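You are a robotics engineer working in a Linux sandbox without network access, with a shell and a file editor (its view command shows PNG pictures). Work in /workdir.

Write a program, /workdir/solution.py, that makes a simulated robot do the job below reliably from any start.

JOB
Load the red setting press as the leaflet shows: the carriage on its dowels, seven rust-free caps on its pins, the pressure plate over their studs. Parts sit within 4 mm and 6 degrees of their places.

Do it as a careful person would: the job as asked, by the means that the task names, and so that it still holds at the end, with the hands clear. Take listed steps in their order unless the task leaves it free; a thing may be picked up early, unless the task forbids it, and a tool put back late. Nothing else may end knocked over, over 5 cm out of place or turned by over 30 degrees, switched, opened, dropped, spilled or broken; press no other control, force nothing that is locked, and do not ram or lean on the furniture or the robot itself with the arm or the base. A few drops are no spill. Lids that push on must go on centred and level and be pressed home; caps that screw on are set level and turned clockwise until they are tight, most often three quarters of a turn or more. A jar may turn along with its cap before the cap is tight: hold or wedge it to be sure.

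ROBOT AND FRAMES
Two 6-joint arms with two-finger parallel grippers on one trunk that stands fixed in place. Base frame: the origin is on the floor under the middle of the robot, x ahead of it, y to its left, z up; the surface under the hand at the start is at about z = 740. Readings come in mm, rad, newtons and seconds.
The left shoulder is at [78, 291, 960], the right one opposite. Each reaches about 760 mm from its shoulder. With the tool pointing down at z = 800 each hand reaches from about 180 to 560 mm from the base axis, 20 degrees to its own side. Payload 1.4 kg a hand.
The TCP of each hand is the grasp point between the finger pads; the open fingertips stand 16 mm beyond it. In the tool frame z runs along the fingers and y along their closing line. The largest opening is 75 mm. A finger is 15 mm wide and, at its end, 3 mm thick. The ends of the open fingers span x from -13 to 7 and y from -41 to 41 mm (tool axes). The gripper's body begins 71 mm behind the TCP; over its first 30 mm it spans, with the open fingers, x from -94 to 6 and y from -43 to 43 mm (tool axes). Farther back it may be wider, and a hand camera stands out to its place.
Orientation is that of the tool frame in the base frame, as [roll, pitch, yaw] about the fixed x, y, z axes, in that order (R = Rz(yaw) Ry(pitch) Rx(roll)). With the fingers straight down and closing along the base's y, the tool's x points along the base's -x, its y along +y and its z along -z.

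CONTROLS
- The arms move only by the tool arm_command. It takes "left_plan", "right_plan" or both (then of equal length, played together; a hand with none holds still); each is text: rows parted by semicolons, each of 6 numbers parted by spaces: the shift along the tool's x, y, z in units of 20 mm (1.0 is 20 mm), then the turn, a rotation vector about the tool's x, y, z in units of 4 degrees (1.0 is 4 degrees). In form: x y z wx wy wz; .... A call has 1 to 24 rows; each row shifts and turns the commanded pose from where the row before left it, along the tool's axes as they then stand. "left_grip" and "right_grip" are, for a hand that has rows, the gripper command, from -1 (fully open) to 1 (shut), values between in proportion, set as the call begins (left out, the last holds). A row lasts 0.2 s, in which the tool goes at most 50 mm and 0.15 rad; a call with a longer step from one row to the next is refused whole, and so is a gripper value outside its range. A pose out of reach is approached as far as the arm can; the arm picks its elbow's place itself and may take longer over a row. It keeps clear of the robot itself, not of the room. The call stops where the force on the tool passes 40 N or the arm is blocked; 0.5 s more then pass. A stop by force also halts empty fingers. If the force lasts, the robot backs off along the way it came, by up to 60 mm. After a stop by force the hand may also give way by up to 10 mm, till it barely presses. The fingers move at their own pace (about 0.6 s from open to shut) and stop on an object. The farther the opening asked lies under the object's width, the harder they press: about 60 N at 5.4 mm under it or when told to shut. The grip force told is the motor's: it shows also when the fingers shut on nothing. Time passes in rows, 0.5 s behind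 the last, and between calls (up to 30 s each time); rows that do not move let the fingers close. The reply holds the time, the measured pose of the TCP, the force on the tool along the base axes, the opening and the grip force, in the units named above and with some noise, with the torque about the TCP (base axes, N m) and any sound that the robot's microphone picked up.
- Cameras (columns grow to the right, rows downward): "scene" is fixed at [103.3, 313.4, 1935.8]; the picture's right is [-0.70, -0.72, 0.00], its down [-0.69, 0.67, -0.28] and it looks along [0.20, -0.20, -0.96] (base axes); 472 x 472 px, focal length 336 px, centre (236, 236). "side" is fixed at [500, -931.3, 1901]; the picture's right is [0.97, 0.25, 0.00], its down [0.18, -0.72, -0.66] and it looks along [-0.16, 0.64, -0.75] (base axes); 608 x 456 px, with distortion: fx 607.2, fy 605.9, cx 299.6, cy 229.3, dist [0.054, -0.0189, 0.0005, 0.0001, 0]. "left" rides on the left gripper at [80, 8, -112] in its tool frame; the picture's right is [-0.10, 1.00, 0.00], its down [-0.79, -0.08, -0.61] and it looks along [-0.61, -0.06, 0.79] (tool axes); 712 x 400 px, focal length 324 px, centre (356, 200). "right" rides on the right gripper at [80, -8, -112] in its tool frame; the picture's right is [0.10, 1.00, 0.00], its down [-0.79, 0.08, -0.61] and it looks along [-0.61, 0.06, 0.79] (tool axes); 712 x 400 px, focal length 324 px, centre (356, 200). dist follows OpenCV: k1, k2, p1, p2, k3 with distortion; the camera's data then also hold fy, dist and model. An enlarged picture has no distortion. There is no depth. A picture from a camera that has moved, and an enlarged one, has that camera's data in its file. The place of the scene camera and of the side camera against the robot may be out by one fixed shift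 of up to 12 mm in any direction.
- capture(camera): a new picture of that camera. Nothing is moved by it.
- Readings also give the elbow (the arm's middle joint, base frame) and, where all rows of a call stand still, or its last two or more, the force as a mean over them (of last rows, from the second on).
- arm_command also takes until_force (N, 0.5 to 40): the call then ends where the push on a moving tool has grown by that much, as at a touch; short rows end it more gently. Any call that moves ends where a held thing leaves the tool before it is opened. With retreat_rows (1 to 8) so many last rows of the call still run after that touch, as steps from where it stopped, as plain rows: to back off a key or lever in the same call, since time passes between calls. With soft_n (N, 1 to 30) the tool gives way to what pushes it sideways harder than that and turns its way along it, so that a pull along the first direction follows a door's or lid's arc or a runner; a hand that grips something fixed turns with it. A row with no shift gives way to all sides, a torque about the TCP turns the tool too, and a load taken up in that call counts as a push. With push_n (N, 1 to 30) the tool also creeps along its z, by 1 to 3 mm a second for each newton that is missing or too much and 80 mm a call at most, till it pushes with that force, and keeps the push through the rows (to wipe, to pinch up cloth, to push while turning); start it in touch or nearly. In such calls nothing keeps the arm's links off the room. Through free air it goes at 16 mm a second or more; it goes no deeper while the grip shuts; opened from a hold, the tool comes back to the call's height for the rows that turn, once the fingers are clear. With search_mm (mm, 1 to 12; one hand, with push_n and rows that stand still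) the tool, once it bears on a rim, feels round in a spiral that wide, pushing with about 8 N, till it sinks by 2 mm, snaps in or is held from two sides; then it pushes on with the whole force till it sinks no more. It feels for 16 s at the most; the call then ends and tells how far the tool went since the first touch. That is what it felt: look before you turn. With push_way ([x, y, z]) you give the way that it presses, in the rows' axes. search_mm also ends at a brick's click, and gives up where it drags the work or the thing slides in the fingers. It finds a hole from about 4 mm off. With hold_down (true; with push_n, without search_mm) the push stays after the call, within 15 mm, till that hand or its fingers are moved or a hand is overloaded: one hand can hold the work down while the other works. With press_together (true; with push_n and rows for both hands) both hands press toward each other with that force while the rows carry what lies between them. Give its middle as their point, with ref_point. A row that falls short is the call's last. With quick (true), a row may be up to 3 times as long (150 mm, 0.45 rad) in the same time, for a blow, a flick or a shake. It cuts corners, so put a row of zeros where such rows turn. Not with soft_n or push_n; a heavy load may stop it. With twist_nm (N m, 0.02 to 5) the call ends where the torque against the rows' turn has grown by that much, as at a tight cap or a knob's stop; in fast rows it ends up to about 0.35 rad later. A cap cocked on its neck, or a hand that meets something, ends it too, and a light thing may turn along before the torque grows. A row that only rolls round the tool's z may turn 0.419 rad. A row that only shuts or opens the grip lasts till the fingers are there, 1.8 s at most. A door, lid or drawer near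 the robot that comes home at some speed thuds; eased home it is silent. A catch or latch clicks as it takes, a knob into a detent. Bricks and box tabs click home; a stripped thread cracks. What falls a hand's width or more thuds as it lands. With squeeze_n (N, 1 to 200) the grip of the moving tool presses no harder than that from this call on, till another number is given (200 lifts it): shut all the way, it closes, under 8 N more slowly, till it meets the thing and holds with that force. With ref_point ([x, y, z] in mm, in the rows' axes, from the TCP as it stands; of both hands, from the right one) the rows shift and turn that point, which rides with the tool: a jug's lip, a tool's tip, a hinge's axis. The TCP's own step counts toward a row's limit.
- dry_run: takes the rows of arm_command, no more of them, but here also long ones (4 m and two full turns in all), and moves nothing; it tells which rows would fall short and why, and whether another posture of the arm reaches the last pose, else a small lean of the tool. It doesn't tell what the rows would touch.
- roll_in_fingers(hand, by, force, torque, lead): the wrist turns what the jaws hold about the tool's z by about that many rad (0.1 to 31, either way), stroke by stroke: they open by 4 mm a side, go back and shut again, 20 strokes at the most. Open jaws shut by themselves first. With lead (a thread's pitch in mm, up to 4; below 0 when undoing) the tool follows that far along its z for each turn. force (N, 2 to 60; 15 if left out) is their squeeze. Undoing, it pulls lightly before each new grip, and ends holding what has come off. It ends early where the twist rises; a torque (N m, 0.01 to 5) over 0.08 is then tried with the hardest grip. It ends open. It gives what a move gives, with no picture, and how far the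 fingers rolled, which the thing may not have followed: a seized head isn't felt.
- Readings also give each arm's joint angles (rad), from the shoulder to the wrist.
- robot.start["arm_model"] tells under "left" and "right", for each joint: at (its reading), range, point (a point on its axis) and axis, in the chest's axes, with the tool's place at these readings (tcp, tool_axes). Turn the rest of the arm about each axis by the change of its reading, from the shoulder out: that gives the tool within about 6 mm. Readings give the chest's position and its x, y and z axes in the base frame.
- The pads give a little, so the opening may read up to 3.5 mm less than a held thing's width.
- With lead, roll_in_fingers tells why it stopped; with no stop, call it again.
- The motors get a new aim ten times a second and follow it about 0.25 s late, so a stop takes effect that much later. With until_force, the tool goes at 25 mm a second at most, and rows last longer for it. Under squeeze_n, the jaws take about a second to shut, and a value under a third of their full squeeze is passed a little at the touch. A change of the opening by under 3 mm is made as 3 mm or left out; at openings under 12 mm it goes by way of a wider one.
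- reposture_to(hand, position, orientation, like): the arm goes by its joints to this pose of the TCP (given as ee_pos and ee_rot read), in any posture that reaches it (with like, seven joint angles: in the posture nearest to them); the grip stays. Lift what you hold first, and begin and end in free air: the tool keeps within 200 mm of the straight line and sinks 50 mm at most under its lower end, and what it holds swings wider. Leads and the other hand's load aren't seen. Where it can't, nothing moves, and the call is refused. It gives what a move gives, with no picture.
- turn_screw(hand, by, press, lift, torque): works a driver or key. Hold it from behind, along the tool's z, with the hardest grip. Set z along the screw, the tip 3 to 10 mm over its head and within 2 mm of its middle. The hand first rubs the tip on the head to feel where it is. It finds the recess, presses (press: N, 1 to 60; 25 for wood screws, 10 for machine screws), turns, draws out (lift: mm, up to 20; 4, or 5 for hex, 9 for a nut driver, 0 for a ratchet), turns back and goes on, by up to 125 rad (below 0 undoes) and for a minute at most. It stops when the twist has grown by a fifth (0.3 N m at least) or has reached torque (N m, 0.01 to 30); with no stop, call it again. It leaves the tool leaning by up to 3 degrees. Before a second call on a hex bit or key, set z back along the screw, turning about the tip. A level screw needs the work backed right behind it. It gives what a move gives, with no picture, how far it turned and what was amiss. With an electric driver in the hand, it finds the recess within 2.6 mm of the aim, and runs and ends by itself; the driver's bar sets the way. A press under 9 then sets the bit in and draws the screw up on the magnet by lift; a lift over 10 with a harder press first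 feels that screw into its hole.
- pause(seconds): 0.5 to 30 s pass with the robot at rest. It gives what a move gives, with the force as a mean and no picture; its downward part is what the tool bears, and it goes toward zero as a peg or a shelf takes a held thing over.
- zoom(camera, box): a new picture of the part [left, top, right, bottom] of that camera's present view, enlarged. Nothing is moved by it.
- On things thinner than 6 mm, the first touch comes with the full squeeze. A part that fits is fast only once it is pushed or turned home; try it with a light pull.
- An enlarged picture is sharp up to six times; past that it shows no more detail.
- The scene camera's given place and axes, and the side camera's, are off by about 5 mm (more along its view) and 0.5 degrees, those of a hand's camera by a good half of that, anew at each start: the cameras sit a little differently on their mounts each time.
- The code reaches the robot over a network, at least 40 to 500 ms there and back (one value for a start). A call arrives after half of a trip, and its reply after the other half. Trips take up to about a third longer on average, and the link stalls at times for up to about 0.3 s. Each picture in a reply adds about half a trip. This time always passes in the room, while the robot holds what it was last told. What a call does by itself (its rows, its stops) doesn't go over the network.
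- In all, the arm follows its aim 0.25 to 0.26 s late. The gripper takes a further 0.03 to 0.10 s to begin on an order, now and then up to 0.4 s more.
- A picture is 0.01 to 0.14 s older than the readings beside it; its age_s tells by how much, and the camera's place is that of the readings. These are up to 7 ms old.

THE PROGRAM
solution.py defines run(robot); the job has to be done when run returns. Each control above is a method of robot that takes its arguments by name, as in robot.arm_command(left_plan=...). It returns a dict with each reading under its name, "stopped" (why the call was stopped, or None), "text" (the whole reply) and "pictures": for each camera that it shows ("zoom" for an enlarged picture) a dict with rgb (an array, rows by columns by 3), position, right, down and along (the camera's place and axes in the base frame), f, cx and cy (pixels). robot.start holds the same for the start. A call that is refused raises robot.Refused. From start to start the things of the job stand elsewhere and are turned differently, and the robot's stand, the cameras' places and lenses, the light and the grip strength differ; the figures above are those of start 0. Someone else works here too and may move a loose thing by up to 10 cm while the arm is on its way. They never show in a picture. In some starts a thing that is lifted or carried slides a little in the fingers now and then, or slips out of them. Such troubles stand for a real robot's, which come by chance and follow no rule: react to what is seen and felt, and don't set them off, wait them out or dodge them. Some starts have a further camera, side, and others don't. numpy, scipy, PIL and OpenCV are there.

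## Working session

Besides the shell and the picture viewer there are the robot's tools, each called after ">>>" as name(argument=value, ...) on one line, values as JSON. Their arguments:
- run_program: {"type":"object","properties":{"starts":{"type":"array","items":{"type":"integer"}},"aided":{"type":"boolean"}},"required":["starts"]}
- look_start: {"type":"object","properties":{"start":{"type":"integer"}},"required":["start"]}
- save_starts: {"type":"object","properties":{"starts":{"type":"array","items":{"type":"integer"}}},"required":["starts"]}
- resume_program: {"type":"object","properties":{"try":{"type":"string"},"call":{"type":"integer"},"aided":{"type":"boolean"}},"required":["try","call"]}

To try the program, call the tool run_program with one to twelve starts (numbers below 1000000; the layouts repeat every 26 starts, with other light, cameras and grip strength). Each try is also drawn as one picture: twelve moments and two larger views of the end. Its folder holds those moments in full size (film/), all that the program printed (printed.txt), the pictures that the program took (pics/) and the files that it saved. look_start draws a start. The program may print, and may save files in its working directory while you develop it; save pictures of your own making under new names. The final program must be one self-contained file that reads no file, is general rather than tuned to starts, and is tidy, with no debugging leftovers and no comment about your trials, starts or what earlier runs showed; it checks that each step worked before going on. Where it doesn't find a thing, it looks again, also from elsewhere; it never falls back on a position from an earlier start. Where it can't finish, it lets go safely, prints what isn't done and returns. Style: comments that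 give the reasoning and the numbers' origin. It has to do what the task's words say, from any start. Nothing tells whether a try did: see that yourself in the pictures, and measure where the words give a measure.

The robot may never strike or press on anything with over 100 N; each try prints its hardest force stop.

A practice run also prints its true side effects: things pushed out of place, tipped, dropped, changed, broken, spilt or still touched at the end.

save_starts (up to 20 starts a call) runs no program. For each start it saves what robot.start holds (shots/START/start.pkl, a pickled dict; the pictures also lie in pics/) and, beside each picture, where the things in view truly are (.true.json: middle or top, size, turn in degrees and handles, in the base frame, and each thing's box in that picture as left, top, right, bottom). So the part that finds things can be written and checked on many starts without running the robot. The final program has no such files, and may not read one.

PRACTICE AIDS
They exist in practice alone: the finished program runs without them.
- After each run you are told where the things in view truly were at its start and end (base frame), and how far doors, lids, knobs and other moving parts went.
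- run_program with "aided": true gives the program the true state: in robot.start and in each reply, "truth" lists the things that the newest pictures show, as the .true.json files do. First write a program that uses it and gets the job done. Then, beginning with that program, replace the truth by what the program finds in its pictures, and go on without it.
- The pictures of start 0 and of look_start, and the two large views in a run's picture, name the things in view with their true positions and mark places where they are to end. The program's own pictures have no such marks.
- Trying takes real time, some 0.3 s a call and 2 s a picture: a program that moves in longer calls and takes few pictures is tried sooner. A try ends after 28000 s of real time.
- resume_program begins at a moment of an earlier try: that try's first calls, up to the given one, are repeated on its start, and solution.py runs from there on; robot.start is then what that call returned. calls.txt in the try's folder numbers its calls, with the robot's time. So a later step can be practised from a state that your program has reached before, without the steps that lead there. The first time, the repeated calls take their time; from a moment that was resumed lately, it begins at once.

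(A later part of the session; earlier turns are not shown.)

View /tmp/b.png

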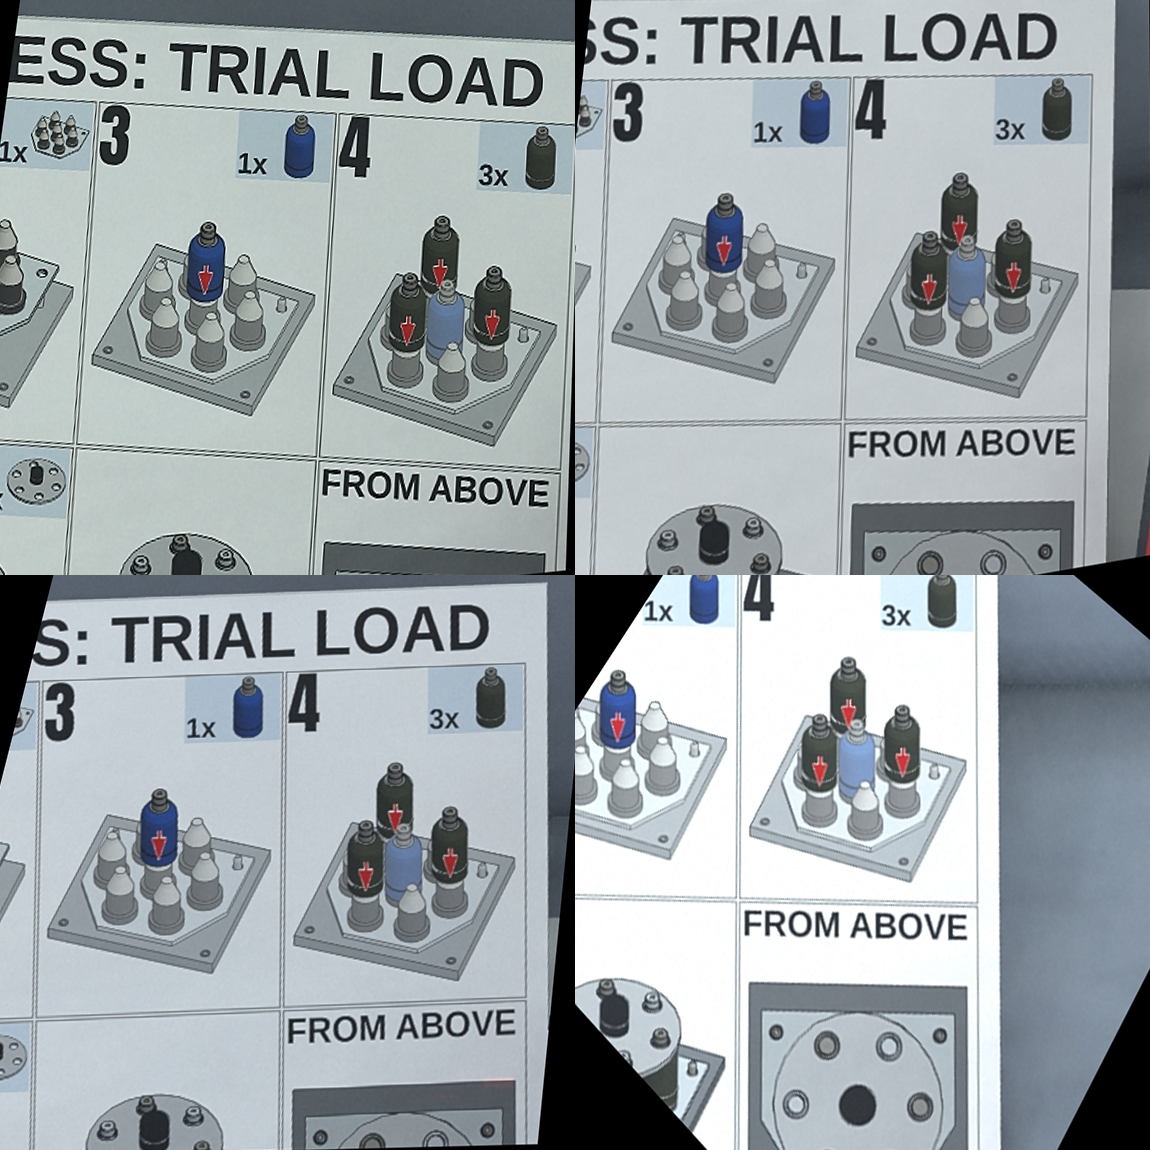

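```bash
cd /workdir && ls -la . src dev runs && cat src/a_geom.py src/b_shapes.py
```

```text
.:
total 44
drwxr-xr-x  8 agent agent 4096 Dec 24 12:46 .
drwxr-xr-x 22 root  root  4096 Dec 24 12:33 ..
drwxr-xr-x  2 agent agent 4096 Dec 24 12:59 dev
drwxr-xr-x  2 agent agent 4096 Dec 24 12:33 pics
drwxr-xr-x 14 agent agent 4096 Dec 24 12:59 runs
drwxr-xr-x 28 agent agent 4096 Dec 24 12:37 shots
-rw-r--r--  1 agent agent  269 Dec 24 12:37 show.py
-rw-r--r--  1 agent agent 6790 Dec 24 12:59 solution.py
drwxr-xr-x  2 agent agent 4096 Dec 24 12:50 src
drwxr-xr-x  3 agent agent 4096 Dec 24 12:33 start0

dev:
total 40
drwxr-xr-x 2 agent agent 4096 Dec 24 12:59 .
drwxr-xr-x 8 agent agent 4096 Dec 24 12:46 ..
-rw-r--r-- 1 agent agent 1515 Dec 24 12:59 ba.py
-rw-r--r-- 1 agent agent  974 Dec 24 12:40 base.py
-rw-r--r-- 1 agent agent 1673 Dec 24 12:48 base2.py
-rw-r--r-- 1 agent agent 4061 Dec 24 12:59 fit0.py
-rw-r--r-- 1 agent agent 1094 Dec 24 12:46 layouts.py
-rw-r--r-- 1 agent agent  606 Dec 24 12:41 mont.py
-rw-r--r-- 1 agent agent 3307 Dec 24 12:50 pmodel.py
-rw-r--r-- 1 agent agent 1282 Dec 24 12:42 rect.py

runs:
total 56
drwxr-xr-x 14 agent agent 4096 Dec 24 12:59 .
drwxr-xr-x  8 agent agent 4096 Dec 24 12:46 ..
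drwxr-xr-x  4 agent agent 4096 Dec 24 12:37 003_start0
drwxr-xr-x  4 agent agent 4096 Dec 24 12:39 004_start0
drwxr-xr-x  4 agent agent 4096 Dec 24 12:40 005_start0
drwxr-xr-x  3 agent agent 4096 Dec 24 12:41 006_start6
drwxr-xr-x  4 agent agent 4096 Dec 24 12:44 007_start23
drwxr-xr-x  4 agent agent 4096 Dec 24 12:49 008_start13
drwxr-xr-x  4 agent agent 4096 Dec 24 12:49 008_start3
drwxr-xr-x  4 agent agent 4096 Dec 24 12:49 008_start6
drwxr-xr-x  4 agent agent 4096 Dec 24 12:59 009_start14
drwxr-xr-x  4 agent agent 4096 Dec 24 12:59 009_start3
drwxr-xr-x  4 agent agent 4096 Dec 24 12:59 009_start35
drwxr-xr-x  4 agent agent 4096 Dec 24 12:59 009_start501

src:
total 24
drwxr-xr-x 2 agent agent 4096 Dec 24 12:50 .
drwxr-xr-x 8 agent agent 4096 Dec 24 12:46 ..
-rw-r--r-- 1 agent agent 4779 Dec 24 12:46 a_geom.py
-rw-r--r-- 1 agent agent 4383 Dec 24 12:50 b_shapes.py
import math

import cv2
import numpy as np
from scipy.spatial import ConvexHull
from scipy.spatial.transform import Rotation

# ======================================================================================
# Frames.  Lengths are in mm, angles in rad; a pose is a 4 x 4 matrix.
# ======================================================================================
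DEG = math.pi / 180
UP = np.array([0.0, 0.0, 1.0])
HANDS = ("left", "right")


def pose(p=(0, 0, 0), R=None):
    T = np.eye(4)
    T[:3, 3] = p
    if R is not None:
        T[:3, :3] = R
    return T


def inv(T):
    return pose(-T[:3, :3].T @ T[:3, 3], T[:3, :3].T)


def apply(T, P):
    return np.asarray(P, float) @ T[:3, :3].T + T[:3, 3]


def turn(v):
    return cv2.Rodrigues(np.asarray(v, float))[0]


def turn_vector(R):
    return Rotation.from_matrix(R).as_rotvec()


def rot_z(a):
    return turn([0.0, 0.0, a])


def flat(x, y, z, yaw=0.0):
    """Pose of a thing that stands upright."""
    return pose((x, y, z), rot_z(yaw))


def yaw_of(T):
    return math.atan2(T[1, 0], T[0, 0])


def lean_of(T):
    return math.acos(min(1.0, max(-1.0, T[2, 2])))


def wrap(a, period=2 * math.pi):
    return (a + period / 2) % period - period / 2


def unit(v):
    return v / np.maximum(np.linalg.norm(v, axis=-1, keepdims=True), 1e-9)


def nudge(T, d):
    """T shifted by d[:3] and turned by d[3:] about its own origin, both along the outer axes."""
    return pose(T[:3, 3] + d[:3], turn(d[3:]) @ T[:3, :3])


def offset(A, B):
    """The d for which nudge(A, d) is B."""
    return np.r_[B[:3, 3] - A[:3, 3], turn_vector(B[:3, :3] @ A[:3, :3].T)]


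def shifted(T, v):
    return pose(T[:3, 3] + v, T[:3, :3])


def tool_axes(heading, tilt):
    """Fingers down with the camera at the back, then swung forward by tilt, toward heading.
    The closing line stays level, so an upright round thing can be held at any tilt."""
    return rot_z(heading) @ turn([0.0, -tilt, 0.0]) @ np.diag([-1.0, 1.0, -1.0])


# ======================================================================================
# Arm kinematics.  Link sizes and joint ranges are those of robot.start["arm_model"].
# Joints here: azimuth, shoulder, elbow, wrist pitch, wrist swing, roll (the last two 0 when straight).
# ======================================================================================
ARM_BASE = {"left": np.array([60.0, 300.0, 960.0]), "right": np.array([60.0, -300.0, 960.0])}
SHOULDER_OUT, UPPER_ARM, FOREARM, FOREARM_BEND = 20.0, 264.0, 252.3, 0.2398
WRIST_LINK, TCP_ALONG, TCP_ASIDE = 74.0, 166.2, 44.3
JOINT_LOW = np.array([-2.58, -1.536, 0.035, -1.536, -1.536, -2.059])
JOINT_HIGH = np.array([2.58, 2.059, 3.054, 1.536, 1.536, 2.059])


def forward(hand, q):
    """Tool pose, a point on each joint's axis, and those axes."""
    out = np.array([math.cos(q[0]), math.sin(q[0]), 0.0])
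    side = np.array([-out[1], out[0], 0.0])
    way = lambda a: math.sin(a) * out + math.cos(a) * UP
    pitch = q[1] + q[2] + q[3]
    shoulder = ARM_BASE[hand] + SHOULDER_OUT * out
    elbow = shoulder + UPPER_ARM * way(q[1])
    wrist = elbow + FOREARM * way(q[1] + q[2] - FOREARM_BEND)
    knuckle = wrist + WRIST_LINK * way(pitch)
    x0 = way(pitch + math.pi / 2)
    z = math.cos(q[4]) * way(pitch) + math.sin(q[4]) * side
    y0 = math.cos(q[4]) * side - math.sin(q[4]) * way(pitch)
    x = math.cos(q[5]) * x0 + math.sin(q[5]) * y0
    y = math.cos(q[5]) * y0 - math.sin(q[5]) * x0
    T = pose(knuckle + TCP_ALONG * z + TCP_ASIDE * x, np.array([x, y, z]).T)
    return (T, np.array([ARM_BASE[hand], shoulder, elbow, wrist, knuckle, knuckle]),
            np.array([UP, side, side, side, -x0, z]))


def inverse(hand, T):
    """Joint angles (elbow up) for a tool pose, or None where the links are too short."""
    x, z = T[:3, 0], T[:3, 2]
    k = T[:3, 3] - TCP_ALONG * z - TCP_ASIDE * x - ARM_BASE[hand]
    azimuth = math.atan2(k[1], k[0])
    out = np.array([math.cos(azimuth), math.sin(azimuth), 0.0])
    side = np.array([-out[1], out[0], 0.0])
    swing = math.asin(max(-1.0, min(1.0, z @ side)))
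    pitch = math.atan2(z @ out, z[2]) % (2 * math.pi)
    r = k @ out - SHOULDER_OUT - WRIST_LINK * math.sin(pitch)
    h = k[2] - WRIST_LINK * math.cos(pitch)
    c = (r * r + h * h - UPPER_ARM ** 2 - FOREARM ** 2) / (2 * UPPER_ARM * FOREARM)
    if abs(c) > 1:
        return None
    bend = math.acos(c)
    shoulder = math.atan2(r, h) - math.atan2(FOREARM * math.sin(bend), UPPER_ARM + FOREARM * c)
    x0 = math.cos(pitch) * out - math.sin(pitch) * UP
    y0 = math.cos(swing) * side - math.sin(swing) * (math.sin(pitch) * out + math.cos(pitch) * UP)
    elbow = bend + FOREARM_BEND
    return np.array([azimuth, shoulder, elbow, pitch - shoulder - elbow, swing, math.atan2(x @ y0, x @ x0)])


# ======================================================================================
# Shapes.  A shape has edges (to be matched with pictures) and convex solids (which hide
# edges and which the arm must keep clear of), all in its own frame.
# ======================================================================================
class Solid:
    """The convex hull of some points, kept as half spaces."""

    def __init__(self, points):
        points = np.asarray(points, float)
        planes = ConvexHull(points).equations
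        planes = planes[np.unique(np.round(planes, 3) + 0.0, axis=0, return_index=True)[1]]
        self.n, self.d = planes[:, :3], planes[:, 3]
        self.low, self.high = points.min(0), points.max(0)
        self.middle = (self.low + self.high) / 2
        self.radius = np.linalg.norm(points - self.middle, axis=1).max()

    def distance(self, P):
        """Signed distance; round corners it comes out a little short, which is the safe side."""
        return (P @ self.n.T + self.d).max(-1)

    def hides(self, eye, P, grow):
        """Which points P lie behind the solid (made larger by grow) as seen from eye."""
        ray = P - eye
        t = np.clip(ray @ (self.middle - eye) / (ray * ray).sum(1), 0, 1)
        near = np.linalg.norm(eye + t[:, None] * ray - self.middle, axis=1) < self.radius + 2 * abs(grow)
        hidden = np.zeros(len(P), bool)
        if near.any():
            rate = ray[near] @ self.n.T
            rate[np.abs(rate) < 1e-9] = 1e-9
            cut = -(self.n @ eye + self.d - grow) / rate
            enter = np.where(rate < 0, cut, 0.0).max(1)
            leave = np.where(rate > 0, cut, 1.0).min(1)
            hidden[near] = enter < leave
        return hidden


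def box_points(x, y, z):
    return [(a, b, c) for a in x for b in y for c in z]


def ring_points(centre, profile, n=12):
    a = np.arange(n) * 2 * math.pi / n
    return np.vstack([np.c_[centre[0] + r * np.cos(a), centre[1] + r * np.sin(a), np.full(n, z)] for r, z in profile])


def hexagon(radius):
    return [(radius * math.cos(a), radius * math.sin(a)) for a in (30 + 60 * np.arange(6)) * DEG]


class Shape:
    def __init__(self, spacing):
        self.spacing = spacing
        self.points, self.steps = np.zeros((0, 3)), np.zeros((0, 3))
        self.cones, self.solids = [], []

    def line(self, *corners):
        for a, b in zip(np.array(corners, float), np.array(corners[1:], float)):
            n = max(1, round(np.linalg.norm(b - a) / self.spacing))
            self._add(a + np.outer(np.arange(n) + 0.5, b - a) / n, np.tile((b - a) / n, (n, 1)))

    def circle(self, centre, r, z):
        n = max(12, round(2 * math.pi * r / self.spacing))
        a = np.arange(n) * 2 * math.pi / n
        self._add(ring_points(centre, [(r, z)], n), np.c_[-np.sin(a), np.cos(a), 0 * a] * 2 * math.pi * r / n)

    def lathe(self, centre, profile, rims=()):
        """A convex turned body; profile is (radius, height) from below, rims are its sharp rings."""
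        self.cones += [(*centre, *a, *b) for a, b in zip(profile, profile[1:])]
        self.solids.append(Solid(ring_points(centre, profile)))
        for i in rims:
            self.circle(centre, *profile[i])

    def block(self, points):
        self.solids.append(Solid(points))

    def _add(self, points, steps):
        self.points, self.steps = np.vstack([self.points, points]), np.vstack([self.steps, steps])

    def edges(self, eye):
        """Edge samples and their steps: the sharp edges, and the turned bodies' outlines seen from eye."""
        points, steps = [self.points], [self.steps]
        for x, y, r0, z0, r1, z1 in self.cones:
            graze = (r0 + (r1 - r0) / (z1 - z0) * (eye[2] - z0)) / max(math.hypot(eye[0] - x, eye[1] - y), 1e-6)
            if abs(graze) >= 1:
                continue
            n = max(1, round(math.hypot(r1 - r0, z1 - z0) / self.spacing))
            for sign in (-1, 1):
                a = math.atan2(eye[1] - y, eye[0] - x) + sign * math.acos(graze)
                start = np.array([x + r0 * math.cos(a), y + r0 * math.sin(a), z0])
                step = np.array([(r1 - r0) * math.cos(a), (r1 - r0) * math.sin(a), z1 - z0]) / n
                points.append(start + np.outer(np.arange(n) + 0.5, step))
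                steps.append(np.tile(step, (n, 1)))
        return np.vstack(points), np.vstack(steps)
```

```bash
cd /workdir && cat dev/pmodel.py dev/fit0.py dev/base2.py dev/layouts.py dev/mont.py
```

```text
# parametric models for measuring
PP=dict(bx0=-79,bx1=86.5,by=87,bz=30,base=20,fx=-110,wo=150,wi=138,wz0=68,hx=137,hz=232,ht=252,rx=268,
        dr=3.2,dh=15,sx=-67,sy=75.5,sr=4,bolx0=-92,bolx1=118,boly=108,bolr=5,
        lx0=-45,lx1=215,ly=128,lz0=52,lz1=58,raily=52,railw=6,railx0=90,railz=3,
        cx0=172,cx1=222,cy=25,cz=365)
def press_shape(p):
    g=type('G',(),p); s=Shape(4)
    s.line((g.bx0,-g.by,g.bz),(g.bx1,-g.by,g.bz),(g.bx1,g.by,g.bz),(g.bx0,g.by,g.bz),(g.bx0,-g.by,g.bz))
    s.block(box_points((g.bx0,g.bx1),(-g.by,g.by),(g.base,g.bz)))
    s.block(box_points((g.fx,g.rx),(-g.wo,g.wo),(0,g.base)))
    s.block(box_points((g.hx,g.rx),(-g.wo,g.wo),(g.hz,g.ht)))
    s.block(box_points((g.cx0,g.cx1),(-g.cy,g.cy),(g.ht,g.cz)))
    s.line((g.fx,-g.wo,0),(g.fx,g.wo,0)); s.line((g.fx,-g.wi,g.base),(g.fx,g.wi,g.base))
    s.line((g.hx,-g.wo,g.ht),(g.rx,-g.wo,g.ht),(g.rx,g.wo,g.ht),(g.hx,g.wo,g.ht),(g.hx,-g.wo,g.ht))
    s.line((g.cx0,-g.cy,g.cz),(g.cx1,-g.cy,g.cz),(g.cx1,g.cy,g.cz),(g.cx0,g.cy,g.cz),(g.cx0,-g.cy,g.cz))
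    for k in(-1,1):
        s.lathe((52,66*k),[(g.dr,g.bz),(g.dr,g.bz+g.dh)],[1])
        s.circle((g.sx,g.sy*k),g.sr,g.bz)
        for x in (g.bolx0,g.bolx1): s.circle((x,g.boly*k),g.bolr,g.base+.5)
        for y in(g.wi,g.wo): s.line((g.fx,y*k,g.base),(g.fx,y*k,g.wz0),(g.hx,y*k,g.hz))
        s.line((g.fx,g.wi*k,g.wz0),(g.fx,g.wo*k,g.wz0))
        s.line((g.fx,g.wo*k,0),(g.rx,g.wo*k,0),(g.rx,g.wo*k,g.ht))
        s.line((g.fx,g.wi*k,g.base),(g.rx-12,g.wi*k,g.base))
        s.block([(x,y*k,z) for y in(g.wi,g.wo) for x,z in[(g.fx,0),(g.fx,g.wz0),(g.hx,g.hz),(g.rx,g.hz),(g.rx,0)]])
        s.line((g.lx1,g.ly*k,g.lz0),(g.lx0,g.ly*k,g.lz0),(g.lx0,g.ly*k,g.lz1),(g.lx1,g.ly*k,g.lz1),(g.lx1,g.ly*k,g.lz0))
        z=g.base+g.railz
        s.line((240,(g.raily-g.railw)*k,z),(g.railx0,(g.raily-g.railw)*k,z),(g.railx0,(g.raily+g.railw)*k,z),(240,(g.raily+g.railw)*k,z))
    return s
CP=dict(t=5,x1=67.5,x0=-68,y=78,xm=-12,ym=40,hr=5,hx=52,hy=66,R=50,cr=18,cz=12,pr=14.5,pz=37,tr=6,tz=59)
def carriage_shape(p):
    g=type('G',(),p); s=Shape(2.5)
    o=[(g.x1,-g.y),(g.x1,g.y),(g.xm,g.y),(g.x0,g.ym),(g.x0,-g.ym),(g.xm,-g.y)]
    s.line(*[(*c,g.t) for c in o+o[:1]]); s.block([(*c,z) for c in o for z in(0,g.t)])
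    for k in(-1,1): s.circle((g.hx,g.hy*k),g.hr,g.t)
    for c in [(0,0)]+hexagon(g.R):
        s.lathe(c,[(g.cr,g.t),(g.cr,g.cz)],[0,1]); s.lathe(c,[(g.pr,g.cz),(g.pr,g.pz),(g.tr,g.tz)],[1,2])
    return s
LP=dict(t=4,R=68,hR=50,hr=10,kr=15,kz=36,kc=1.5)
def plate_shape(p):
    g=type('G',(),p); s=Shape(2.5)
    s.lathe((0,0),[(g.R,0),(g.R,g.t)],[1])
    for c in hexagon(g.hR): s.circle(c,g.hr,g.t)
    s.lathe((0,0),[(g.kr,g.t),(g.kr,g.kz-g.kc),(g.kr-g.kc,g.kz)],[0,1])
    return s
KP=dict(r=18,z1=52,r2=16.5,z2=58,r3=11,z3=64,sr=7,sz=78,hr=2.2)
def cap_shape(p):
    g=type('G',(),p); s=Shape(2)
    s.lathe((0,0),[(g.r,0),(g.r,g.z1),(g.r2,g.z2),(g.r3,g.z3)],[0,3])
    s.lathe((0,0),[(g.sr,g.z3),(g.sr,g.sz)],[0,1]); s.circle((0,0),g.hr,g.sz)
    return s
def hand_shape(gap):
    s=Shape(5)
    for k in(-1,1):
        h=gap/2
        s.block([(x,k*(h+t),z) for z,xs,ts in[(16,(-7,6),(0,3)),(-9,(-32,6),(0,9)),(-64,(-94,6),(0,28)),(-71,(-94,6),(0,28))] for x in xs for t in ts])
    s.block(box_points((-94,6),(-43,43),(-100,-64)))
    return s
import sys,pickle
for f in ('src/a_geom.py','src/b_shapes.py','dev/pmodel.py','dev/mont.py','dev/layouts.py'):
    exec(compile(open('/workdir/'+f).read().split("if __name__")[0],f,'exec'))
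np.set_printoptions(precision=2,suppress=True,linewidth=170)
class Pic:
    def __init__(s,c):
        s.C=pose(c['position'],Rotation.from_matrix(np.array([c['right'],c['down'],c['along']]).T).as_matrix())
        s.f=c['f'];s.c=np.array([c['cx'],c['cy']]);s.rgb=c['rgb'];s.im=cv2.GaussianBlur(c['rgb'].astype(np.float32),(0,0),.7)
        s.hand=[(hand_shape(c['gap']),inv(s.C)@c['T'],2.5)] if 'gap' in c else []
    def proj(s,X): return s.c+s.f*X[...,:2]/np.maximum(X[...,2:],1)
def visible(pic,shape,X,others=()):
    eye=inv(X)[:3,3];P,S=shape.edges(eye);Q=apply(X,P);u=pic.proj(Q);H,W=pic.im.shape[:2]
    ok=(Q[:,2]>20)&(u>3).all(1)&(u<[W-3,H-3]).all(1)
    for sh,Y,grow in [(shape,X,-.5)]+list(others)+pic.hand:
        Z=inv(Y);L=apply(Z,Q)
        for so in sh.solids:
            i=np.flatnonzero(ok); ok[i[so.hides(Z[:3,3],L[i],grow)]]=False
    t=pic.proj(apply(X,P+S/2))-pic.proj(apply(X,P-S/2));l=np.linalg.norm(t,axis=1)
    t=t/np.maximum(l,1e-6)[:,None]
    return P,ok,u,np.c_[-t[:,1],t[:,0]],np.minimum(1,l/4)
def peaks(pic,u,n,R):
    o=np.arange(-R-1,R+1.01,.5);t=np.c_[n[:,1],-n[:,0]]
    pr=0
    for a in(-1,0,1):
        m=(u[:,None]+o[None,:,None]*n[:,None]+a*t[:,None]-.5).astype(np.float32)
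        pr=pr+cv2.remap(pic.im,m[...,0],m[...,1],cv2.INTER_LINEAR,borderMode=cv2.BORDER_REPLICATE)/3
    g=np.linalg.norm(pr[:,2:]-pr[:,:-2],axis=2)/1.73;o=o[1:-1]
    a,b,c=g[:,:-2],g[:,1:-1],g[:,2:]
    pk=(b>a)&(b>=c);pos=o[1:-1]+.5*.5*(a-c)/np.minimum(a-2*b+c,-1e-6)*pk
    return pos,np.where(pk,b**2/(b**2+5**2),0)
def match(pos,st,cur,sig):
    w=st*np.exp(-.5*((pos-cur[:,None])/sig)**2);W=w.sum(1)
    return (w*pos).sum(1)/np.maximum(W,1e-9),W/(W+.15)
def jac(pic,Q,n,piv):
    d=np.c_[n*pic.f/Q[:,2:],-(n*Q[:,:2]).sum(1)*pic.f/Q[:,2]**2]
    return np.c_[d,np.cross(Q-piv,d)]
def score(pic,shape,X):
    P,ok,u,n,w=visible(pic,shape,X)
    if ok.sum()<5: return 0
    pos,st=peaks(pic,u[ok],n[ok],3); return ((st*np.exp(-.5*pos**2)).max(1)*w[ok]).sum()/w[ok].sum()
def refine(pic,shape,X,sigs=(5,3.5,2.5,1.7,1.2,1,1),prior=(20,20,20,.1,.1,.1),X0=None):
    X0=X if X0 is None else X0
    for sig in sigs:
        P,ok,u,n,w=visible(pic,shape,X);P,u,n,w=P[ok],u[ok],n[ok],w[ok]
        if len(P)<5: return X
        pos,st=peaks(pic,u,n,int(3*sig)+1);J=jac(pic,apply(X,P),n,X[:3,3]);d=np.zeros(6);L=np.diag(1/np.array(prior)**2.)
        for _ in range(5):
            r,m=match(pos,st,J@d,sig);ww=m*w/sig**2
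            d=np.linalg.solve(J.T@(J*ww[:,None])+L,J.T@(ww*r)-L@offset(X0,X))
        X=nudge(X,d)
    return X
def coarse(pic,shape,X,R=40,rots=(-.06,-.03,0,.03,.06),K=3):
    gx=cv2.Sobel(pic.im,-1,1,0)/8;gy=cv2.Sobel(pic.im,-1,0,1)/8
    maps=[]
    for k in range(8):
        g=np.linalg.norm(gx*math.cos(k*math.pi/8)+gy*math.sin(k*math.pi/8),axis=2);g=g**2/(g**2+64);maps.append(g)
    maps=np.array(maps);maps=np.maximum(maps-np.roll(maps,4,0),0);maps=np.array([cv2.GaussianBlur(m,(0,0),2) for m in maps])
    H,W=maps.shape[1:];res=[]
    D=np.array([(a,b) for a in range(-R,R+1,3) for b in range(-R,R+1,3)])
    for a in rots:
        Y=pose(R=rot_z(a))@X
        P,ok,u,n,w=visible(pic,shape,Y);u,n,w=u[ok],n[ok],w[ok]
        k=np.round(np.arctan2(n[:,1],n[:,0])/(math.pi/8)).astype(int)%8;v=(u[None]+D[:,None]).astype(int)
        sc=maps[k[None],np.clip(v[...,1],0,H-1),np.clip(v[...,0],0,W-1)]@w
        i=sc.argmax();res.append((sc[i],pose(R=turn([-D[i,1]/pic.f,D[i,0]/pic.f,0]))@Y))
    res.sort(key=lambda r:-r[0])
    c=[refine(pic,shape,Y) for _,Y in res[:K]]
    return max(c,key=lambda Y:score(pic,shape,Y))
def draw(pic,items,scale=1):
    im=cv2.resize(pic.rgb,None,fx=scale,fy=scale,interpolation=cv2.INTER_CUBIC)
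    for sh,X in items:
        P,ok,u,n,w=visible(pic,sh,X)
        for p in u[ok]: cv2.circle(im,(int((p[0]*scale-.5)*16),int((p[1]*scale-.5)*16)),12,(0,255,0),-1,cv2.LINE_AA,4)
    return im
import pickle
def rpose(r,h): return pose(r[h+'_ee_pos'],Rotation.from_euler('xyz',r[h+'_ee_rot']).as_matrix())
class M:
    def __init__(s,robot): s.robot=robot; s.r=robot.start
    def line(s,h,T,step=30,**k):
        A=rpose(s.r,h);d=offset(A,T)
        n=max(1,int(np.ceil(max(np.linalg.norm(d[:3])/step,np.linalg.norm(d[3:])/0.13))))
        P=[nudge(A,d*i/n) for i in range(n+1)]
        rows=[np.r_[(X:=inv(a)@b)[:3,3]/20,turn_vector(X[:3,:3])/(4*DEG)] for a,b in zip(P,P[1:])]
        for i in range(0,n,24):
            s.r=s.robot.arm_command(**{h+'_plan':';'.join(' '.join('%.4f'%v for v in w) for w in rows[i:i+24])},**k)
            if s.r['stopped']: print('stopped',s.r['stopped']);break
    def go(s,h,p,hd,tl,**k): s.line(h,pose(p,tool_axes(hd*DEG,tl*DEG)),**k)
    def pic(s,h,box=None):
        s.r=s.robot.pause(seconds=0.5)
        c=s.robot.capture(camera=h)['pictures'][h] if box is None else s.robot.zoom(camera=h,box=box)['pictures']['zoom']
        c['T']=rpose(s.r,h);c['gap']=s.r[h+'_finger_gap'];c['force']=s.r[h+'_force'];c['hand']=h
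        return c
def ok(h,T):
    q=inverse(h,T); return q is not None and (q>JOINT_LOW+.05).all() and (q<JOINT_HIGH-.05).all() and q[2]>.5
def proj(c,P):
    d=np.asarray(P,float)-c['position']; z=d@c['along']
    return np.stack([c['cx']+c['f']*(d@c['right'])/z,c['cy']+c['f']*(d@c['down'])/z],-1)
def zoomat(robot,cam,c,P,size):
    u=proj(c,P); z=(np.asarray(P)-c['position'])@c['along']; h=size/2*c['f']/z
    H,W=c['rgb'].shape[:2]; w=h*W/H
    u[0]=np.clip(u[0],w,W-w);u[1]=np.clip(u[1],h,H-h)
    return robot.zoom(camera=cam,box=[int(u[0]-w),int(u[1]-h),int(u[0]+w),int(u[1]+h)])['pictures']['zoom']
import json,numpy as np
def truth(s):
    T={}
    for c in ('scene','side','left','right'):
        for x in json.load(open(f'/workdir/shots/{s}/pics/000_{c}.true.json'))['things']:
            T[(x['name'],tuple(x['centre']))]=x
    return list(T.values())
def press(s):
    t=[x for x in truth(s) if x['name']=='trial tray'][0]
    yaw=0 if abs(t['yaw']+90)<5 else -np.pi/4
    R=np.array([[np.cos(yaw),-np.sin(yaw)],[np.sin(yaw),np.cos(yaw)]])
    c=np.array(t['centre'][:2])
    if yaw==0: c=np.array([round((c[0]-40)/50)*50+40,round((c[1]-5)/50)*50+5])
    return c+R@[20,275],yaw
if __name__=='__main__':
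  L,Rr=np.array([60,300]),np.array([60,-300])
  for s in range(26):
    b,yaw=press(s);T=truth(s);R=np.array([[np.cos(yaw),-np.sin(yaw)],[np.sin(yaw),np.cos(yaw)]])
    d=lambda p:f"{np.linalg.norm(p[:2]-L):.0f}/{np.linalg.norm(p[:2]-Rr):.0f}"
    g=lambda n:[np.array(x['centre']) for x in T if n in x['name'] and 'corr' not in x['name']]
    print(s,b.round(),'bed',d(b),'car',d(g('carriage')[0]),'pl',d(g('plate')[0]),'caps',' '.join(d(p) for p in g('cap')))
  import matplotlib
import sys,pickle
from PIL import Image,ImageDraw
import numpy as np
def mont(ims,cols,out,scale=1,labels=None):
    ims=[Image.fromarray(i) if isinstance(i,np.ndarray) else i for i in ims]
    if scale!=1: ims=[i.resize((int(i.size[0]*scale),int(i.size[1]*scale)),Image.LANCZOS) for i in ims]
    w=max(i.size[0] for i in ims);h=max(i.size[1] for i in ims)
    W=Image.new('RGB',(w*cols,h*((len(ims)+cols-1)//cols)))
    for k,i in enumerate(ims):
        i=i.copy()
        if labels: ImageDraw.Draw(i).text((3,3),str(labels[k]),fill='yellow')
        W.paste(i,((k%cols)*w,(k//cols)*h))
    W.save(out)
```

View /workdir/start0/pics/000_scene.png

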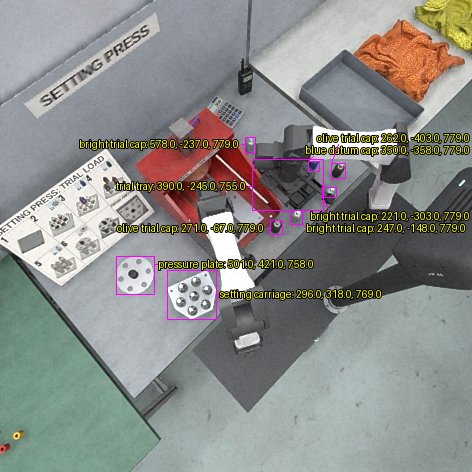

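View /workdir/start0/pics/000_side.png

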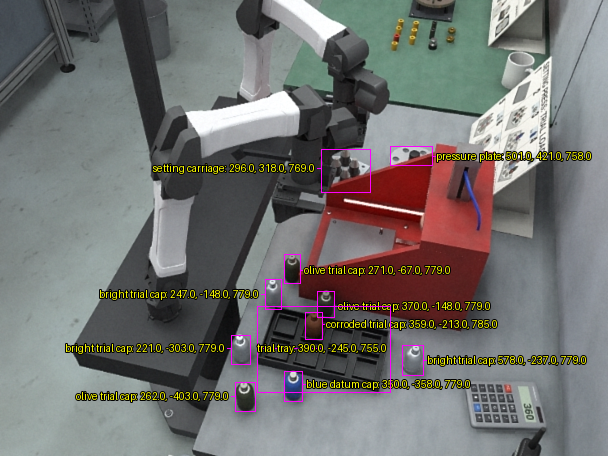

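```bash
cd /workdir && cat solution.py | sed -n 95,200p; ls runs/008_start3 runs/008_start3/pics | head -50; python3 -c "
import json
d=json.load(open('shots/3/pics/000_scene.true.json'))
for t in d['things']: print(t)
print({k:v for k,v in d.items() if k!='things'})
"
```

```text
def forward(hand, q):
    """Tool pose, a point on each joint's axis, and those axes."""
    out = np.array([math.cos(q[0]), math.sin(q[0]), 0.0])
    side = np.array([-out[1], out[0], 0.0])
    way = lambda a: math.sin(a) * out + math.cos(a) * UP
    pitch = q[1] + q[2] + q[3]
    shoulder = ARM_BASE[hand] + SHOULDER_OUT * out
    elbow = shoulder + UPPER_ARM * way(q[1])
    wrist = elbow + FOREARM * way(q[1] + q[2] - FOREARM_BEND)
    knuckle = wrist + WRIST_LINK * way(pitch)
    x0 = way(pitch + math.pi / 2)
    z = math.cos(q[4]) * way(pitch) + math.sin(q[4]) * side
    y0 = math.cos(q[4]) * side - math.sin(q[4]) * way(pitch)
    x = math.cos(q[5]) * x0 + math.sin(q[5]) * y0
    y = math.cos(q[5]) * y0 - math.sin(q[5]) * x0
    T = pose(knuckle + TCP_ALONG * z + TCP_ASIDE * x, np.array([x, y, z]).T)
    return (T, np.array([ARM_BASE[hand], shoulder, elbow, wrist, knuckle, knuckle]),
            np.array([UP, side, side, side, -x0, z]))


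def inverse(hand, T):
    """Joint angles (elbow up) for a tool pose, or None where the links are too short."""
    x, z = T[:3, 0], T[:3, 2]
    k = T[:3, 3] - TCP_ALONG * z - TCP_ASIDE * x - ARM_BASE[hand]
    azimuth = math.atan2(k[1], k[0])
    out = np.array([math.cos(azimuth), math.sin(azimuth), 0.0])
    side = np.array([-out[1], out[0], 0.0])
    swing = math.asin(max(-1.0, min(1.0, z @ side)))
    pitch = math.atan2(z @ out, z[2]) % (2 * math.pi)
    r = k @ out - SHOULDER_OUT - WRIST_LINK * math.sin(pitch)
    h = k[2] - WRIST_LINK * math.cos(pitch)
    c = (r * r + h * h - UPPER_ARM ** 2 - FOREARM ** 2) / (2 * UPPER_ARM * FOREARM)
    if abs(c) > 1:
        return None
    bend = math.acos(c)
    shoulder = math.atan2(r, h) - math.atan2(FOREARM * math.sin(bend), UPPER_ARM + FOREARM * c)
    x0 = math.cos(pitch) * out - math.sin(pitch) * UP
    y0 = math.cos(swing) * side - math.sin(swing) * (math.sin(pitch) * out + math.cos(pitch) * UP)
    elbow = bend + FOREARM_BEND
    return np.array([azimuth, shoulder, elbow, pitch - shoulder - elbow, swing, math.atan2(x @ y0, x @ x0)])
import pickle
def rpose(r,h): return pose(r[h+'_ee_pos'],Rotation.from_euler('xyz',r[h+'_ee_rot']).as_matrix())
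class M:
    def __init__(s,robot): s.robot=robot; s.r=robot.start
    def line(s,h,T,step=30,**k):
        A=rpose(s.r,h);d=offset(A,T)
        n=max(1,int(np.ceil(max(np.linalg.norm(d[:3])/step,np.linalg.norm(d[3:])/0.13))))
        P=[nudge(A,d*i/n) for i in range(n+1)]
        rows=[np.r_[(X:=inv(a)@b)[:3,3]/20,turn_vector(X[:3,:3])/(4*DEG)] for a,b in zip(P,P[1:])]
        for i in range(0,n,24):
            s.r=s.robot.arm_command(**{h+'_plan':';'.join(' '.join('%.4f'%v for v in w) for w in rows[i:i+24])},**k)
            if s.r['stopped']: print('stopped',s.r['stopped']);break
    def go(s,h,p,hd,tl,**k): s.line(h,pose(p,tool_axes(hd*DEG,tl*DEG)),**k)
    def pic(s,h,box=None):
        s.r=s.robot.pause(seconds=0.5)
        c=s.robot.capture(camera=h)['pictures'][h] if box is None else s.robot.zoom(camera=h,box=box)['pictures']['zoom']
        c['T']=rpose(s.r,h);c['gap']=s.r[h+'_finger_gap'];c['force']=s.r[h+'_force'];c['hand']=h
        return c
def ok(h,T):
    q=inverse(h,T); return q is not None and (q>JOINT_LOW+.05).all() and (q<JOINT_HIGH-.05).all() and q[2]>.5
def proj(c,P):
    d=np.asarray(P,float)-c['position']; z=d@c['along']
    return np.stack([c['cx']+c['f']*(d@c['right'])/z,c['cy']+c['f']*(d@c['down'])/z],-1)
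def zoomat(robot,cam,c,P,size):
    u=proj(c,P); z=(np.asarray(P)-c['position'])@c['along']; h=size/2*c['f']/z
    H,W=c['rgb'].shape[:2]; w=h*W/H
    u[0]=np.clip(u[0],w,W-w);u[1]=np.clip(u[1],h,H-h)
    return robot.zoom(camera=cam,box=[int(u[0]-w),int(u[1]-h),int(u[0]+w),int(u[1]+h)])['pictures']['zoom']
def run(robot):
    S=robot.start['pictures']; out={}
    tr={t['name']:t for t in robot.start['truth']};t=tr['trial tray']
    T=flat(t['centre'][0],t['centre'][1],740,(t['yaw']+90)*DEG)@pose((30,275,0))
    out['leaf']=zoomat(robot,'scene',S['scene'],apply(T,(300,290,230)),230)
    out['T']=T
    pickle.dump(out,open('geo.pkl','wb'))
runs/008_start3:
calls.txt
film
film.png
geo.pkl
pics
printed.txt
solution.py

runs/008_start3/pics:
000_left.json
000_left.png
000_right.json
000_right.png
000_scene.json
000_scene.png
000_side.json
000_side.png
004_zoom.json
004_zoom.png
005_zoom.json
005_zoom.png
006_zoom.json
006_zoom.png
007_zoom.json
007_zoom.png
008_zoom.json
008_zoom.png
009_zoom.json
009_zoom.png
010_zoom.json
010_zoom.png
011_zoom.json
011_zoom.png
015_left.json
015_left.png
020_left.json
020_left.png
024_left.json
024_left.png
028_left.json
028_left.png
031_left.json
031_left.png
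035_left.json
035_left.png
039_left.json
039_left.png
043_left.json
043_left.png
{'name': 'setting carriage', 'centre': [360.0, 410.0, 769.0], 'size': [156.0, 136.0, 59.0], 'yaw': 74.0, 'tilt': 0, 'foot_top_z': [740.0, 799.0], 'box': [66, 218, 132, 272]}
{'name': 'blue datum cap', 'centre': [650.0, -140.0, 779.0], 'size': [37.0, 36.0, 78.0], 'yaw': -9.0, 'tilt': 0, 'foot_top_z': [740.0, 818.0], 'box': [315, 161, 326, 181]}
{'name': 'olive trial cap', 'centre': [309.0, -156.0, 779.0], 'size': [37.0, 36.0, 78.0], 'yaw': -113.0, 'tilt': 0, 'foot_top_z': [740.0, 818.0], 'box': [302, 283, 319, 301]}
{'name': 'bright trial cap', 'centre': [441.0, -145.0, 779.0], 'size': [37.0, 36.0, 78.0], 'yaw': 172.0, 'tilt': 0, 'foot_top_z': [740.0, 818.0]}
{'name': 'olive trial cap', 'centre': [608.0, -293.0, 779.0], 'size': [37.0, 36.0, 78.0], 'yaw': -47.0, 'tilt': 0, 'foot_top_z': [740.0, 818.0], 'box': [363, 183, 381, 202]}
{'name': 'bright trial cap', 'centre': [278.0, -222.0, 779.0], 'size': [37.0, 36.0, 78.0], 'yaw': 97.0, 'tilt': 0, 'foot_top_z': [740.0, 818.0], 'box': [326, 298, 343, 316]}
{'name': 'olive trial cap', 'centre': [430.0, -357.0, 779.0], 'size': [37.0, 36.0, 78.0], 'yaw': -170.0, 'tilt': 0, 'foot_top_z': [740.0, 818.0], 'box': [382, 249, 401, 267]}
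{'name': 'bright trial cap', 'centre': [654.0, -207.0, 779.0], 'size': [37.0, 36.0, 78.0], 'yaw': 60.0, 'tilt': 0, 'foot_top_z': [740.0, 818.0], 'box': [334, 163, 350, 183]}
{'name': 'pressure plate', 'centre': [557.0, 330.0, 758.0], 'size': [136.0, 136.0, 36.0], 'yaw': -62.0, 'tilt': 0, 'foot_top_z': [740.0, 776.0], 'box': [122, 160, 171, 206]}
{'name': 'corroded trial cap', 'centre': [408.0, -213.0, 785.0], 'size': [37.0, 36.0, 78.0], 'yaw': -90.0, 'tilt': 0, 'foot_top_z': [746.0, 824.0]}
{'name': 'trial tray', 'centre': [440.0, -245.0, 755.0], 'size': [136.0, 262.0, 30.0], 'yaw': -90.0, 'tilt': 0, 'foot_top_z': [740.0, 770.0], 'box': [318, 202, 379, 300]}
{'time_s': 0.0}
```

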